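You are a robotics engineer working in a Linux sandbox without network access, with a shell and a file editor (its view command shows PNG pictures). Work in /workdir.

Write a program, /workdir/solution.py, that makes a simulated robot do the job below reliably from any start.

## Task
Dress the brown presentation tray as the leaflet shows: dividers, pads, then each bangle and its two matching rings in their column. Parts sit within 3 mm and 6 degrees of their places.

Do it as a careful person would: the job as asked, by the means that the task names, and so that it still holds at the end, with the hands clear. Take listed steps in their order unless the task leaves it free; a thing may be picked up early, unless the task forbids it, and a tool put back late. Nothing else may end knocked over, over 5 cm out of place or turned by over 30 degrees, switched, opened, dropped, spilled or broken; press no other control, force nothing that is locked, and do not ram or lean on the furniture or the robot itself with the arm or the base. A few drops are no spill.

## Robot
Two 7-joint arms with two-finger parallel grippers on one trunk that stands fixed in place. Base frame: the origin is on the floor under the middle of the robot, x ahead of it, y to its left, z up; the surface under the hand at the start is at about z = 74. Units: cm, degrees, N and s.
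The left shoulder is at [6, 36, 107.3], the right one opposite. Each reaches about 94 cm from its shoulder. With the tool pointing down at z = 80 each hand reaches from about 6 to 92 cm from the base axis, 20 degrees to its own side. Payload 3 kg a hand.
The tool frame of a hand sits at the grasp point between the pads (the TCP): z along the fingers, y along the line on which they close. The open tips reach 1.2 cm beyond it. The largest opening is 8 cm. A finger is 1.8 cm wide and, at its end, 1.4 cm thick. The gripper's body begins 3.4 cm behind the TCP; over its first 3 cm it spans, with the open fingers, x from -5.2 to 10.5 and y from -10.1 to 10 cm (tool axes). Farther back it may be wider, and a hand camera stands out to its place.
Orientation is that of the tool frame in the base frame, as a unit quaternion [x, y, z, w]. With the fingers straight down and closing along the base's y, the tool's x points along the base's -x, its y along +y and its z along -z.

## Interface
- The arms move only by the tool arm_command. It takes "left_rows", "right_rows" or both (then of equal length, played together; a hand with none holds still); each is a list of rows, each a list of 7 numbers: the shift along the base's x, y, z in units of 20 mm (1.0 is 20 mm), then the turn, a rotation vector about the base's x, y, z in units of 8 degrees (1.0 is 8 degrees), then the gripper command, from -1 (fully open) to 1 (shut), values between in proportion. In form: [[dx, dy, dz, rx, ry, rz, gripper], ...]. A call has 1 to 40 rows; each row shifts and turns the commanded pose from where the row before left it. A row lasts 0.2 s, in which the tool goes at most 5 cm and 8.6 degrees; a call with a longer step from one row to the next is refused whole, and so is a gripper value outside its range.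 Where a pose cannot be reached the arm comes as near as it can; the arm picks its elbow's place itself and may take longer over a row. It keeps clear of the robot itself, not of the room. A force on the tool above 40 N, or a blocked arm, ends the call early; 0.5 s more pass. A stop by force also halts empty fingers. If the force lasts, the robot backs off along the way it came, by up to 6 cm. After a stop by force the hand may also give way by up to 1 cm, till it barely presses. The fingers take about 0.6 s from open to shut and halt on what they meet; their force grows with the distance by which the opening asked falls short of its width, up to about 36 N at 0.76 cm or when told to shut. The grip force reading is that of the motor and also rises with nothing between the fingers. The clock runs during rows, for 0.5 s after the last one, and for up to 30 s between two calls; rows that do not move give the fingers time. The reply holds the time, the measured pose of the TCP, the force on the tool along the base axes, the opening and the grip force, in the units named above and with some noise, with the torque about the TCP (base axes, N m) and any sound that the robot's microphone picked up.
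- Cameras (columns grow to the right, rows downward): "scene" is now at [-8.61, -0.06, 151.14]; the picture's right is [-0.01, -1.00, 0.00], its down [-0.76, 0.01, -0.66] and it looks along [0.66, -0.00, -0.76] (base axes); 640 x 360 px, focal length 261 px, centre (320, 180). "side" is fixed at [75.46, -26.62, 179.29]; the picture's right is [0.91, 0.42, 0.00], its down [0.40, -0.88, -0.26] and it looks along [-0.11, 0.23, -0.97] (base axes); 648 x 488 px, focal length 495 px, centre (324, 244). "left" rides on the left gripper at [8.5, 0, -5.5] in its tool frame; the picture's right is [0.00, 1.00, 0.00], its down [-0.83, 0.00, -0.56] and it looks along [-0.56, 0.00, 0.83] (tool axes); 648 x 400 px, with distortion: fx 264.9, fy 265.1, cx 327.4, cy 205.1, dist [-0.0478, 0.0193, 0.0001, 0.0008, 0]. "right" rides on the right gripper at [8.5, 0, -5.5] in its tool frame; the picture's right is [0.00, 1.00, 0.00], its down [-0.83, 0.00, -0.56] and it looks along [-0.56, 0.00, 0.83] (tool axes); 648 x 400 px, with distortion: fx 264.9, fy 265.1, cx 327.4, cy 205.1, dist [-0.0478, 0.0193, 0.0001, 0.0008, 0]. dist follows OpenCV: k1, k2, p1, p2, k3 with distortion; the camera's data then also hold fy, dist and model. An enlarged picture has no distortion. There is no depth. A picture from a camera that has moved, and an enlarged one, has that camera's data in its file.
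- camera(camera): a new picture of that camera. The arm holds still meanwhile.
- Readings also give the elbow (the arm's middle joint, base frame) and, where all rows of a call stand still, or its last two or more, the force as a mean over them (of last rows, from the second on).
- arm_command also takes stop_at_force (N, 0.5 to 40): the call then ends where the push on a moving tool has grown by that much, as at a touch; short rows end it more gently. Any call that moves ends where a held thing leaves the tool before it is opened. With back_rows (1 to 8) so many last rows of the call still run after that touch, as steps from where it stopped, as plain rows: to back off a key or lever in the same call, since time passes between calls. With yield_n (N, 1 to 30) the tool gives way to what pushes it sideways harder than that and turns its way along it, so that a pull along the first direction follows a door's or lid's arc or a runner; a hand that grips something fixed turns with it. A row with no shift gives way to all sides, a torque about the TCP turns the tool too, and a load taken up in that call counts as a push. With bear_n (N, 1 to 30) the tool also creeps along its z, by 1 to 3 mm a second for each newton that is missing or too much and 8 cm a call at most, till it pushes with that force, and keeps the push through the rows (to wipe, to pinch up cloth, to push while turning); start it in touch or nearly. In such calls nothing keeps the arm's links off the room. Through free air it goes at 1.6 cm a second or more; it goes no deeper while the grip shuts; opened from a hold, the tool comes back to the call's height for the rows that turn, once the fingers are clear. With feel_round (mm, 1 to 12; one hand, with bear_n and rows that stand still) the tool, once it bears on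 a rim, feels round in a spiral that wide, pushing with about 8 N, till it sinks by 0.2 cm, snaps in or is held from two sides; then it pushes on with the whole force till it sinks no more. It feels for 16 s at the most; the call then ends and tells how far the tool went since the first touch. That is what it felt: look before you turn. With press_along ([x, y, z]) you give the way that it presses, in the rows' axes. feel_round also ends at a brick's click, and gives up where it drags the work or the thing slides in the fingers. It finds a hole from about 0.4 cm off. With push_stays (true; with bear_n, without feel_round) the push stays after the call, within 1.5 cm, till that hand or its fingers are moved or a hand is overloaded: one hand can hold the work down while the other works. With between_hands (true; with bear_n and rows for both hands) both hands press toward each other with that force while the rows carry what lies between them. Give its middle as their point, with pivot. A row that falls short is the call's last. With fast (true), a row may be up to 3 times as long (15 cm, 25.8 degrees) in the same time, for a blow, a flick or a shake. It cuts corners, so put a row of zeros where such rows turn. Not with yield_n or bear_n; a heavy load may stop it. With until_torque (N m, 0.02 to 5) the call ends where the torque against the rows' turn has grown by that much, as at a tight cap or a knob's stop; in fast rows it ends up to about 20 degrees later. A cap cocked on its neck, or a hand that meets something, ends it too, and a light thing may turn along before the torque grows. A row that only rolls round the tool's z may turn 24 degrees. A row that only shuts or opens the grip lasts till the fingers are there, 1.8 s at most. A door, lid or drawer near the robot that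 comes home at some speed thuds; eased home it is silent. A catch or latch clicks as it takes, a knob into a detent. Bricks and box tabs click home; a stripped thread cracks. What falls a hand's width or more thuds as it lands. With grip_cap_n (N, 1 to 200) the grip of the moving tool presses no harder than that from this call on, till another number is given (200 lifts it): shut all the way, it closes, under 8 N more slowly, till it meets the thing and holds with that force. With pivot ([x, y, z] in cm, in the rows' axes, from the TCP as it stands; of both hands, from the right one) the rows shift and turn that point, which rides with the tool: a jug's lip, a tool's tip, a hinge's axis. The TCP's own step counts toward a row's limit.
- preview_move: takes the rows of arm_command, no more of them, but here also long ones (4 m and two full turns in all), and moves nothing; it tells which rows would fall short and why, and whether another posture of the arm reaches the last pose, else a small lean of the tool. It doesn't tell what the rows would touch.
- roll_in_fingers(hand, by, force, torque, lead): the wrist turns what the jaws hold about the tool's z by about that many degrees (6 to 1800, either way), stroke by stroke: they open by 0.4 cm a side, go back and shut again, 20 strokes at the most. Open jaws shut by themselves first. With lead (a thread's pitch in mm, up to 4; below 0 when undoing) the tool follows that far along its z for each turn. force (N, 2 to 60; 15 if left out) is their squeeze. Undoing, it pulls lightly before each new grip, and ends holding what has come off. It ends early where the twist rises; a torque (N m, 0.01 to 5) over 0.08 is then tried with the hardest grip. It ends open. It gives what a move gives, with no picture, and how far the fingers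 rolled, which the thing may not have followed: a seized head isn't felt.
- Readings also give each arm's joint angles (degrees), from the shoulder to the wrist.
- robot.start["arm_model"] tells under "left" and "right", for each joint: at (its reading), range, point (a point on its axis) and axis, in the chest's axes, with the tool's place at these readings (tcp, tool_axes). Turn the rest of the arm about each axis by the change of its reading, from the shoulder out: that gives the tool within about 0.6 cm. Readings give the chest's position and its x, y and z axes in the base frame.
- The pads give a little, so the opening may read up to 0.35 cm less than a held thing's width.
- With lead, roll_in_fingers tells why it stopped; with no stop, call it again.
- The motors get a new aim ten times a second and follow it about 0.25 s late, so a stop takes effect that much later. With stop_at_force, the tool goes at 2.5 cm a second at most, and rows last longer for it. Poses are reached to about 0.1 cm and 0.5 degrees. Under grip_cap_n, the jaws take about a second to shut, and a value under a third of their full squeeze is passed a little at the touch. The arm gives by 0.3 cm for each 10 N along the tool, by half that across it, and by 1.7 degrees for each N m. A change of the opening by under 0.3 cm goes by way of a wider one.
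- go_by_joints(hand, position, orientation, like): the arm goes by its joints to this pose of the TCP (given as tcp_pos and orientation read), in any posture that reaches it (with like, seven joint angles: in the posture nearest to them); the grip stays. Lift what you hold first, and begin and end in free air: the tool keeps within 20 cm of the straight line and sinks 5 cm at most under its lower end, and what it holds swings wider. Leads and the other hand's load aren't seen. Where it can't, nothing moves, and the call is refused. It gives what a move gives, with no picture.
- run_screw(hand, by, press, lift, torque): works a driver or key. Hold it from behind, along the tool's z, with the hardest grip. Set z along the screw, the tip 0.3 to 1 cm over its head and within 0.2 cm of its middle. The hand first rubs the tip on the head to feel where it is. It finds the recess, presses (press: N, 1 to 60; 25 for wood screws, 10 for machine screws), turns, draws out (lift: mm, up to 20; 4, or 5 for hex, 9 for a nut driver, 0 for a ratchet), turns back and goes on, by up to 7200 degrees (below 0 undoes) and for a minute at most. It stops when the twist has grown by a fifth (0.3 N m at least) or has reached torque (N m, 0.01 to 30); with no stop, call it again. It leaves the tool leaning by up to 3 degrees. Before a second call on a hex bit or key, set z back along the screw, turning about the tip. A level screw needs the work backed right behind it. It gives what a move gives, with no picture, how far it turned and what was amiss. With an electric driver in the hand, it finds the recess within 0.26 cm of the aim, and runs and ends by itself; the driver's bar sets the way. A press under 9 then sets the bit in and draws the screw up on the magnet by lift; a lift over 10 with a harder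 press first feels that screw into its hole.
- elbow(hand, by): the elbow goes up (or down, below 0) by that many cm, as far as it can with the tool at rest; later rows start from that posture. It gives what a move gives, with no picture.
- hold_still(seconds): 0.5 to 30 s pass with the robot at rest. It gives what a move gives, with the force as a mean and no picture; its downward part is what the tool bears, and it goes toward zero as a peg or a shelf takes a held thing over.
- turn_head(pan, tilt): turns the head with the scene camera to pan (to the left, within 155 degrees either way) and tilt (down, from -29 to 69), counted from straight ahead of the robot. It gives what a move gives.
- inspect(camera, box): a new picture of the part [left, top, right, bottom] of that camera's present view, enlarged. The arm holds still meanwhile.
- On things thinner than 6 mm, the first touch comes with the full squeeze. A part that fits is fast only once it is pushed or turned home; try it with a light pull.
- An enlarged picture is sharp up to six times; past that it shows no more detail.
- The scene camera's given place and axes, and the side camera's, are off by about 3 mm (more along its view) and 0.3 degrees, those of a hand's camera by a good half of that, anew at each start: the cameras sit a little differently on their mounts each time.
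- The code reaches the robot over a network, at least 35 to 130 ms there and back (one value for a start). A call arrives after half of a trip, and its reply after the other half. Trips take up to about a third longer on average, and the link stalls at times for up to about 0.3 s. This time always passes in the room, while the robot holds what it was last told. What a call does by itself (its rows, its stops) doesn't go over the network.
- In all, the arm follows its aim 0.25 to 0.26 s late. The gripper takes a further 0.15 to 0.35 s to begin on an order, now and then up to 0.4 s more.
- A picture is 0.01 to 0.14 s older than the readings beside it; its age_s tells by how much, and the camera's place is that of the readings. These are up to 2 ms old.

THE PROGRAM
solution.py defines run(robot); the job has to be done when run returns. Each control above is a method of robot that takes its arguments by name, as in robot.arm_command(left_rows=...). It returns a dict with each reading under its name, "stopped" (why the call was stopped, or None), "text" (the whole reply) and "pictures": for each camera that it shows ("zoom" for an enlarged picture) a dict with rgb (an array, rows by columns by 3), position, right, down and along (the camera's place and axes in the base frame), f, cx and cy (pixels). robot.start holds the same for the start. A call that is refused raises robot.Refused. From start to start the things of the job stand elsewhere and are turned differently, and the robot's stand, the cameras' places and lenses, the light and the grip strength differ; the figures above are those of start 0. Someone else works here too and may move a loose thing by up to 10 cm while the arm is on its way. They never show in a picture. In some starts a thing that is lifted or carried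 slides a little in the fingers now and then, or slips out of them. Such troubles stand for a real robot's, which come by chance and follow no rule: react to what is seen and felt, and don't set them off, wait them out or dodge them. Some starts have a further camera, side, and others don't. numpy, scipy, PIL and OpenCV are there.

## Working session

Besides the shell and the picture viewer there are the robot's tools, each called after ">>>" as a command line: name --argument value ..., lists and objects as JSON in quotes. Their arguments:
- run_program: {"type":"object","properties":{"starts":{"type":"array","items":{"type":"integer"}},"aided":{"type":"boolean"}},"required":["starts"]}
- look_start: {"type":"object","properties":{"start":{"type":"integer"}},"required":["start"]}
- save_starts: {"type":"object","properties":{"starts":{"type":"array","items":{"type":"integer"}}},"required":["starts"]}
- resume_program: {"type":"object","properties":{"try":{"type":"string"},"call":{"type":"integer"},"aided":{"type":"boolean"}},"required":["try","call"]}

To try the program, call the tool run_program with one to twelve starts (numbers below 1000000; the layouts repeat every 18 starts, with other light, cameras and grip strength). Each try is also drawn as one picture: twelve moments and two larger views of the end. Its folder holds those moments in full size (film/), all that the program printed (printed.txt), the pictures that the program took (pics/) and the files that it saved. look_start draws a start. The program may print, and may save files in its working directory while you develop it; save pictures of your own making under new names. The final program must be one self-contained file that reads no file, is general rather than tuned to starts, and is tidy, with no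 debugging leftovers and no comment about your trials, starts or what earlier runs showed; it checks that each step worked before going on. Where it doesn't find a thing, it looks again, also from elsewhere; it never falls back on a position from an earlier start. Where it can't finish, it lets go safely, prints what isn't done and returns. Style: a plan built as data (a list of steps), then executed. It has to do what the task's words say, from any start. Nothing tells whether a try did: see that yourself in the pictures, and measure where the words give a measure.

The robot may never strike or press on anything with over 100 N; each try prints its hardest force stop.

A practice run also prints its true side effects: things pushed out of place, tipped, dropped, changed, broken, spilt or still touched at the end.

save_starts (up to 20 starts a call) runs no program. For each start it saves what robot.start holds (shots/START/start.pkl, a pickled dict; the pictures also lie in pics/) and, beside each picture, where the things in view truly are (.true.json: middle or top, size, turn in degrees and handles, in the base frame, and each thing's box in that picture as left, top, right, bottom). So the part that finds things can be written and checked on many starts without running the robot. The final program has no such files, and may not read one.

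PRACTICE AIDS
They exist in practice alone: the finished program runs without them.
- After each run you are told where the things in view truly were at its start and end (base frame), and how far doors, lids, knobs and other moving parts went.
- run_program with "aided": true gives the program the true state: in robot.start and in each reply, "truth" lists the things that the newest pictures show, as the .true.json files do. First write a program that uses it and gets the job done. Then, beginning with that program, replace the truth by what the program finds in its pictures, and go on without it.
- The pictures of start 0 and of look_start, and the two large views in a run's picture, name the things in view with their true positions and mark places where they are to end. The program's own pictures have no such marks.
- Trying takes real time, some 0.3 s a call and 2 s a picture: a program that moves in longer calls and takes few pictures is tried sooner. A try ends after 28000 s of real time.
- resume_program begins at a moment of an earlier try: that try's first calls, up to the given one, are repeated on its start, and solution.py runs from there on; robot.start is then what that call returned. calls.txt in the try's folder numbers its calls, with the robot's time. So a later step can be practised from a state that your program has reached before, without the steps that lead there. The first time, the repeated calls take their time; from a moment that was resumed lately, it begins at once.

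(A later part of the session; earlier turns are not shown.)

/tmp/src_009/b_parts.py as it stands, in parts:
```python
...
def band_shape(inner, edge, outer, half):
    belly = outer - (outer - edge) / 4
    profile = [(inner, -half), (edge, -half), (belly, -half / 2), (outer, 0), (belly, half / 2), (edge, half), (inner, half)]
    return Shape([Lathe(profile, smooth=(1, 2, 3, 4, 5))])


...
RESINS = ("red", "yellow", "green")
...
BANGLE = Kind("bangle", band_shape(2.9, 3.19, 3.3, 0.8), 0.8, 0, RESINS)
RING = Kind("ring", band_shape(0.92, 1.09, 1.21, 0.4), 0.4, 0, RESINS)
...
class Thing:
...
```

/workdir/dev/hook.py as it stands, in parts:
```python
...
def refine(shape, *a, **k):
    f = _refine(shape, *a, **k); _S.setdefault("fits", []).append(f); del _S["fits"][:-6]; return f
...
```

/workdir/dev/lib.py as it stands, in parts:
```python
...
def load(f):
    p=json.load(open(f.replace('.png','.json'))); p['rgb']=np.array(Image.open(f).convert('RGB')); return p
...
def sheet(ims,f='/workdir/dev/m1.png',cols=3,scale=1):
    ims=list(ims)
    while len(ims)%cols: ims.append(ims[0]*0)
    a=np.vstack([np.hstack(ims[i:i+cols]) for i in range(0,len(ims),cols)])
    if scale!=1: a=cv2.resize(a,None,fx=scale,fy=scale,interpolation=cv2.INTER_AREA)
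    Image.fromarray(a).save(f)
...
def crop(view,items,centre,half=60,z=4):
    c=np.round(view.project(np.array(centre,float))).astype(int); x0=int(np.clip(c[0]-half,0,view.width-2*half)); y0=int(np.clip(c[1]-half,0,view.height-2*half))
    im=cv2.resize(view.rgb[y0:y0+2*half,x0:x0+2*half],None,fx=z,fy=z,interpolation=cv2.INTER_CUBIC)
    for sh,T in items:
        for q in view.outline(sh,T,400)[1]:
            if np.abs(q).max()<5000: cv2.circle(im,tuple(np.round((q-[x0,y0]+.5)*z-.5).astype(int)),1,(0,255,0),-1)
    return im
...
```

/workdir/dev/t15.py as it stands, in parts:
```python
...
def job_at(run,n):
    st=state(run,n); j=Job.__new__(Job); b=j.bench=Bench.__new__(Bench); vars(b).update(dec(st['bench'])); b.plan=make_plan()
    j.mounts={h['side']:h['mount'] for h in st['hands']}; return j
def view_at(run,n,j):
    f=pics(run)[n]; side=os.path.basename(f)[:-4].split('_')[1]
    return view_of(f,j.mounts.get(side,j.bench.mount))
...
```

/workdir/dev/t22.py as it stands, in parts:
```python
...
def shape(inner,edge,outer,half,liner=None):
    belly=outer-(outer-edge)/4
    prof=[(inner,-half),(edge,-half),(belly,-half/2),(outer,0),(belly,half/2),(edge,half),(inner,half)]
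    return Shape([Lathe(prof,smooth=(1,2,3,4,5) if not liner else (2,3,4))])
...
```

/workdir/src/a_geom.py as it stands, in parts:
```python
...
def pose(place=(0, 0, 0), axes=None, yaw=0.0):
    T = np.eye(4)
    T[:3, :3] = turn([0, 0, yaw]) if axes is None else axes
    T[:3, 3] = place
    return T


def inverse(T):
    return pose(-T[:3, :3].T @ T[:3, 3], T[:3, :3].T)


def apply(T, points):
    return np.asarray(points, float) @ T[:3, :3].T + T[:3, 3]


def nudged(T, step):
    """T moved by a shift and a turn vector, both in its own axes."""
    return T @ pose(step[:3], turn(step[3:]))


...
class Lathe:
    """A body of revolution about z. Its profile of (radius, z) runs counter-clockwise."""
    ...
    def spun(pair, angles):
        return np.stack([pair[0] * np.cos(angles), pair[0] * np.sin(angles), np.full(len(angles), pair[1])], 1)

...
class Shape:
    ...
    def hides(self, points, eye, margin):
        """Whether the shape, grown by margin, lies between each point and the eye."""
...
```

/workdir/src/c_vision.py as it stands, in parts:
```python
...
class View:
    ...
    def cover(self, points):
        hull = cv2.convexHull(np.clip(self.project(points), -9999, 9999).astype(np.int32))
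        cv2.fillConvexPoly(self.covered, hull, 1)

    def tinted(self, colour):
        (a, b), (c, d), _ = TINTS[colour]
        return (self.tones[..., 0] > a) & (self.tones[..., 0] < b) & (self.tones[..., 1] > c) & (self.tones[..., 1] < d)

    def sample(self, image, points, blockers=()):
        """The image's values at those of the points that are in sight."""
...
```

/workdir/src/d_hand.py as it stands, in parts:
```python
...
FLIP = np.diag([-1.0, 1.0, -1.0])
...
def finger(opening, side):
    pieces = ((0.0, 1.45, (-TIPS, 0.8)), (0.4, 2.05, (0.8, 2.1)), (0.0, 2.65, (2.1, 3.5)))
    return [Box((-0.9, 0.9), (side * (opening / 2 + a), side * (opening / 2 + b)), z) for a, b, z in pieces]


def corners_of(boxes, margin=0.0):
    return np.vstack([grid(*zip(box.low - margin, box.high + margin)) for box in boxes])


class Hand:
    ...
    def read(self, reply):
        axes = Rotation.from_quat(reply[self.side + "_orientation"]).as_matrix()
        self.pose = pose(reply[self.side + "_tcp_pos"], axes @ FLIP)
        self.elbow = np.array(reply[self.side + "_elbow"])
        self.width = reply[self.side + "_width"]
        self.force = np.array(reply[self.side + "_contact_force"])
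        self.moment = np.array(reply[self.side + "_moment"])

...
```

View /workdir/dev/m1.png

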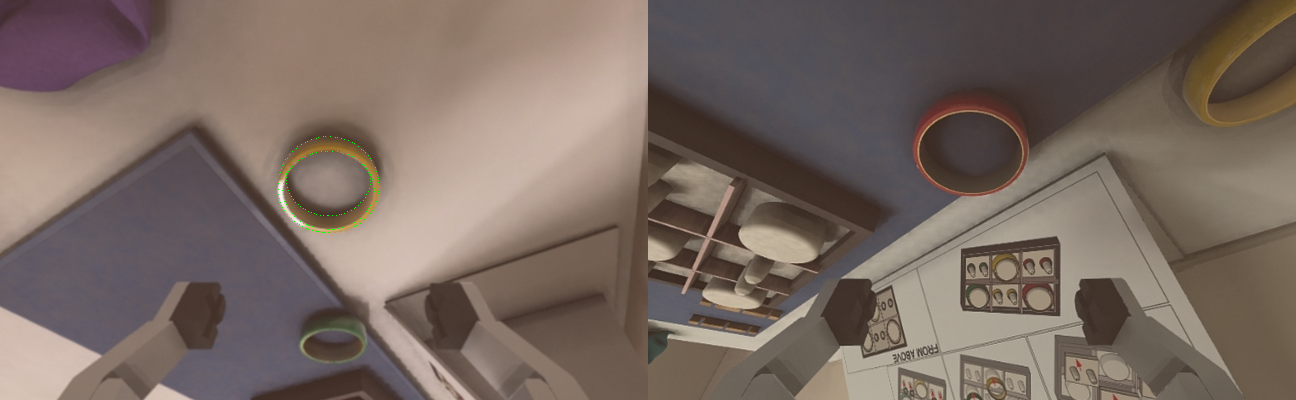

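```bash
cd /workdir/dev && python - <<'E'
from t15 import *
data=pickle.load(open('rings.pkl','rb'))
data.append(('013_start3',258,'sight','yellow bangle',np.array([84.31,35.07,74.78]),0))
out={}
for run,n,what,step,est,et in data:
    if what!='sight' or (run=='013_start2' and n>295): continue
    j=job_at(run,n); v=view_at(run,n,j); kind=RING if step.endswith('ring') else BANGLE
    th=Thing(kind,refine(kind.shape,pose(est),[v],(.2,.2,.2,2,2,1)).pose)
    skin=kind.shape.skin; radius=np.hypot(skin[:,0],skin[:,1])
    pts=apply(th.pose,skin[radius>radius.min()+.1]); pts=pts[~th.hides(pts,v.eye,-.03)]
    around=apply(th.pose,Lathe.spun((radius.max()+.7,0),np.arange(0,6.2,.2)))
    c=step.split()[-2]
    t=v.sample(v.tones,pts)
    print(run[-1],n,step.ljust(18),[round(float(v.sample(v.tinted(k),pts).mean()),2) for k in RESINS],'around',v.sample(v.tinted(c),around,[th]).sum(),np.percentile(t[:,0],[25,50,75]),np.percentile(t[:,1],[25,50,75]))
E
```

```text
0 196 red bangle         [0.67, 0.0, 0.0] around 0 [0.14 0.41 0.51] [-0.02  0.01  0.03]
0 213 yellow bangle      [0.0, 0.54, 0.0] around 0 [0.14 0.15 0.17] [0.22 0.34 0.48]
0 230 green bangle       [0.0, 0.0, 0.32] around 0 [-0.08 -0.02  0.05] [0.08 0.1  0.15]
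0 240 green bangle       [0.0, 0.0, 0.35] around 0 [-0.1  -0.02  0.03] [0.08 0.1  0.15]
0 260 left red ring      [1.0, 0.0, 0.0] around 0 [0.44 0.5  0.57] [-0.02 -0.    0.03]
0 282 right red ring     [1.0, 0.0, 0.0] around 0 [0.41 0.47 0.54] [-0.04  0.    0.03]
0 300 left yellow ring   [0.0, 0.71, 0.0] around 0 [0.15 0.16 0.18] [0.32 0.39 0.45]
0 303 left yellow ring   [0.0, 0.76, 0.0] around 0 [0.14 0.16 0.17] [0.33 0.38 0.49]
0 322 right yellow ring  [0.0, 0.78, 0.0] around 0 [0.14 0.16 0.17] [0.34 0.42 0.55]
0 344 left green ring    [0.0, 0.0, 0.72] around 0 [-0.17 -0.12 -0.06] [0.1  0.17 0.22]
0 361 right green ring   [0.0, 0.0, 0.72] around 0 [-0.19 -0.13 -0.06] [0.13 0.19 0.23]
2 200 red bangle         [0.72, 0.0, 0.0] around 2 [0.29 0.41 0.52] [-0.02  0.01  0.04]
2 219 yellow bangle      [0.0, 0.54, 0.0] around 0 [0.14 0.17 0.18] [0.22 0.34 0.45]
2 236 green bangle       [0.0, 0.0, 0.41] around 0 [-0.11 -0.03  0.03] [0.1  0.13 0.18]
2 254 left red ring      [0.92, 0.0, 0.0] around 0 [0.36 0.42 0.49] [0.01 0.03 0.08]
2 257 left red ring      [0.96, 0.0, 0.0] around 0 [0.37 0.42 0.5 ] [0.01 0.03 0.05]
2 276 right red ring     [0.99, 0.0, 0.0] around 0 [0.42 0.49 0.56] [-0.02  0.01  0.06]
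3 239 red bangle         [0.47, 0.0, 0.0] around 0 [0.2  0.28 0.4 ] [-0.04 -0.01  0.01]
3 263 yellow bangle      [0.0, 0.42, 0.0] around 0 [0.08 0.11 0.14] [0.17 0.3  0.43]
3 283 green bangle       [0.0, 0.0, 0.61] around 1 [-0.18 -0.11 -0.01] [0.04 0.1  0.15]
3 302 left red ring      [0.99, 0.0, 0.0] around 0 [0.4  0.45 0.49] [0.02 0.04 0.11]
3 320 right red ring     [0.95, 0.0, 0.0] around 0 [0.39 0.46 0.52] [-0.02  0.    0.03]
3 340 left yellow ring   [0.0, 0.76, 0.0] around 0 [0.15 0.16 0.17] [0.33 0.37 0.46]
3 343 left yellow ring   [0.0, 0.81, 0.0] around 0 [0.15 0.16 0.17] [0.34 0.39 0.49]
3 362 right yellow ring  [0.0, 0.85, 0.0] around 0 [0.15 0.16 0.17] [0.36 0.42 0.55]
3 383 left green ring    [0.0, 0.0, 0.76] around 0 [-0.15 -0.12 -0.06] [0.17 0.2  0.23]
5 197 red bangle         [0.71, 0.0, 0.0] around 0 [0.28 0.41 0.53] [-0.07 -0.04 -0.01]
5 214 yellow bangle      [0.0, 0.5, 0.0] around 0 [0.11 0.13 0.15] [0.23 0.33 0.51]
5 232 green bangle       [0.0, 0.0, 0.88] around 0 [-0.17 -0.12 -0.08] [0.12 0.17 0.22]
5 253 left red ring      [1.0, 0.0, 0.0] around 0 [0.41 0.45 0.51] [-0.04 -0.03  0.02]
5 273 right red ring     [1.0, 0.0, 0.0] around 0 [0.44 0.49 0.57] [-0.06 -0.04 -0.  ]
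5 292 left yellow ring   [0.0, 0.7, 0.0] around 0 [0.13 0.15 0.16] [0.31 0.36 0.5 ]
5 295 left yellow ring   [0.0, 0.71, 0.0] around 0 [0.13 0.15 0.16] [0.32 0.37 0.48]
5 312 right yellow ring  [0.0, 0.84, 0.0] around 0 [0.13 0.15 0.16] [0.35 0.4  0.5 ]
5 329 left green ring    [0.0, 0.0, 0.95] around 0 [-0.18 -0.14 -0.09] [0.13 0.17 0.21]
5 346 right green ring   [0.0, 0.0, 0.94] around 0 [-0.24 -0.18 -0.14] [0.15 0.17 0.22]
3 258 yellow bangle      [0.0, 0.28, 0.0] around 0 [0.08 0.11 0.14] [0.14 0.21 0.34]
```

```bash
cd /workdir/dev && cat > t23.py <<'E'
from t15 import *
data=pickle.load(open('rings.pkl','rb'))
S=[];Hd=[]
for run,n,what,step,est,et in data:
    if not step.endswith('ring') or (run=='013_start2' and n>295): continue
    j=job_at(run,n); v=view_at(run,n,j)
    if what=='held':
        cam=pose([8.5,0,-5.5],np.array([[0,1,0],[-.83,0,-.56],[-.56,0,.83]]).T); cam[:3,:3]=Rotation.from_matrix(cam[:3,:3]).as_matrix()
        H=v.given@inverse(cam)@pose(axes=FLIP)
        for s in (-1,1): v.cover(apply(H,corners_of(finger(2.28,s),.1)))
        T=nudged(H@pose([0,0,-.7]),est)
        if 'green' not in step: Hd.append((step.split()[1],v,H,T[:3,3]-et))
        continue
    T=pose(est+(v.eye-est)/(v.eye-est)[2]*(76.4-est[2]))
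    if abs(est[2]-76.2)>.7: continue
    S.append((step.split()[1],what,v,T))
for p in [(.92,1.09,1.21,.4),(.87,1.08,1.16,.39),(.87,1.1,1.16,.39),(.87,1.1,1.17,.38),(.88,1.1,1.16,.37),(.86,1.1,1.17,.39),(.87,1.12,1.16,.38)]:
    sh=band_shape(*p); out={}
    for c,what,v,T in S:
        f=refine(sh,T,[v],(.3,.3,.5,.4,.4,.1))
        out.setdefault(c+what[0],[]).append((f.pose[2,3]-76.4,f.quality))
    E=[]
    for c,v,H,true in Hd:
        f=refine(sh,H@pose([0,0,-.6]),[v],(.3,.06,.2,2.5,2,1),(),pose([0,0,.7]))
        E.append(np.r_[H[:3,:3].T@(f.pose[:3,3]-true),f.quality])
    print(p,' '.join(f"{k[0]}{k[-1]} {np.mean(x,0)[0]:+.2f}/{np.std(x,0)[0]:.2f} q{np.mean(x,0)[1]:.2f}" for k,x in sorted(out.items())),'\n    held',np.mean(E,0),np.std(E,0))
E
python t23.py
```

```text
(0.92, 1.09, 1.21, 0.4) gn -0.39/0.08 q0.64 gs -0.58/0.06 q0.60 rn -0.39/0.15 q0.68 rs -0.43/0.11 q0.66 yn -0.15/0.03 q0.74 ys -0.26/0.05 q0.73 
    held [-0.01 -0.01 -0.06  0.63] [0.19 0.04 0.14 0.07]
(0.87, 1.08, 1.16, 0.39) gn -0.06/0.07 q0.66 gs -0.08/0.06 q0.65 rn -0.00/0.09 q0.67 rs +0.03/0.11 q0.71 yn +0.14/0.02 q0.80 ys +0.23/0.08 q0.77 
    held [ 0.06 -0.01 -0.12  0.55] [0.24 0.03 0.19 0.05]
(0.87, 1.1, 1.16, 0.39) gn -0.07/0.05 q0.65 gs -0.15/0.04 q0.66 rn -0.01/0.08 q0.67 rs -0.03/0.11 q0.71 yn +0.07/0.02 q0.79 ys +0.14/0.07 q0.78 
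    held [ 0.13 -0.01 -0.17  0.54] [0.24 0.03 0.19 0.04]
(0.87, 1.1, 1.17, 0.38) gn -0.06/0.05 q0.67 gs -0.14/0.05 q0.67 rn -0.01/0.08 q0.70 rs -0.03/0.11 q0.73 yn +0.08/0.02 q0.81 ys +0.13/0.07 q0.78 
    held [ 0.07 -0.01 -0.13  0.54] [0.23 0.03 0.18 0.03]
(0.88, 1.1, 1.16, 0.37) gn -0.10/0.07 q0.67 gs -0.18/0.06 q0.66 rn -0.07/0.11 q0.69 rs -0.07/0.10 q0.71 yn +0.09/0.02 q0.81 ys +0.13/0.08 q0.79 
    held [ 0.08 -0.01 -0.14  0.55] [0.24 0.03 0.19 0.04]
(0.86, 1.1, 1.17, 0.39) gn -0.03/0.04 q0.65 gs -0.09/0.04 q0.66 rn +0.02/0.07 q0.68 rs +0.01/0.10 q0.72 yn +0.09/0.02 q0.78 ys +0.16/0.07 q0.76 
    held [ 0.13 -0.   -0.17  0.52] [0.25 0.03 0.2  0.04]
(0.87, 1.12, 1.16, 0.38) gn -0.07/0.04 q0.65 gs -0.21/0.04 q0.67 rn -0.04/0.07 q0.69 rs -0.09/0.11 q0.72 yn +0.02/0.02 q0.79 ys +0.06/0.07 q0.77 
    held [ 0.16 -0.   -0.2   0.53] [0.22 0.03 0.18 0.03]
```

```bash
cd /workdir/dev && cat > t24.py <<'E'
exec(open('t23.py').read().split("for p in [")[0])
sh=band_shape(.87,1.1,1.17,.38); ims=[]
for c,v,H,true in Hd:
    f=refine(sh,H@pose([0,0,-.6]),[v],(.3,.06,.2,2.5,2,1),(),pose([0,0,.7]))
    print(c,apply(inverse(H),true),H[:3,:3].T@(f.pose[:3,3]-true),round(f.quality,2),round(f.seen,2))
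for k in (0,2,4,6,7,10,12,15):
    c,v,H,true=Hd[k]
    v.rgb=np.clip(v.rgb*1.5,0,255).astype(np.uint8); v.rgb[v.covered>0]//=2
    ims.append(crop(v,[(sh,pose(true))],true,52,3))
sheet(ims,cols=4)
E
python t24.py
```

```text
red [-0.25  0.01 -0.49] [-0.15 -0.03  0.06] 0.56 0.36
red [-0.24  0.02 -0.42] [-0.16 -0.03 -0.01] 0.56 0.36
red [-0.16 -0.03 -0.34] [ 0.2   0.   -0.27] 0.5 0.38
yellow [-0.19 -0.03 -0.65] [-0.19  0.05  0.03] 0.59 0.36
yellow [-0.2   0.05 -0.45] [ 0.16 -0.02 -0.24] 0.52 0.38
red [-0.05 -0.04 -0.38] [-0.04  0.01  0.1 ] 0.58 0.37
red [-0.4   0.02 -0.35] [ 0.39 -0.03 -0.36] 0.54 0.38
red [-0.38 -0.01 -0.33] [ 0.37 -0.01 -0.37] 0.52 0.38
red [-0.42  0.08 -0.3 ] [ 0.38 -0.09 -0.39] 0.52 0.38
red [-0.12  0.02 -0.72] [-0.19 -0.05  0.07] 0.52 0.37
red [-0.07  0.01 -0.32] [ 0.18  0.01 -0.17] 0.49 0.37
yellow [ 0.    0.03 -0.7 ] [-0.27  0.03  0.18] 0.58 0.37
yellow [-0.13  0.02 -0.47] [-0.04 -0.02 -0.07] 0.55 0.37
red [-0.2  -0.02 -0.53] [ 0.29  0.03 -0.17] 0.53 0.38
red [-0.19 -0.03 -0.39] [ 0.4   0.01 -0.4 ] 0.5 0.38
yellow [ 0.07 -0.04 -0.54] [-0.14  0.01 -0.04] 0.59 0.38
yellow [ 0.06  0.06 -0.56] [ 0.09 -0.04 -0.19] 0.49 0.38
```

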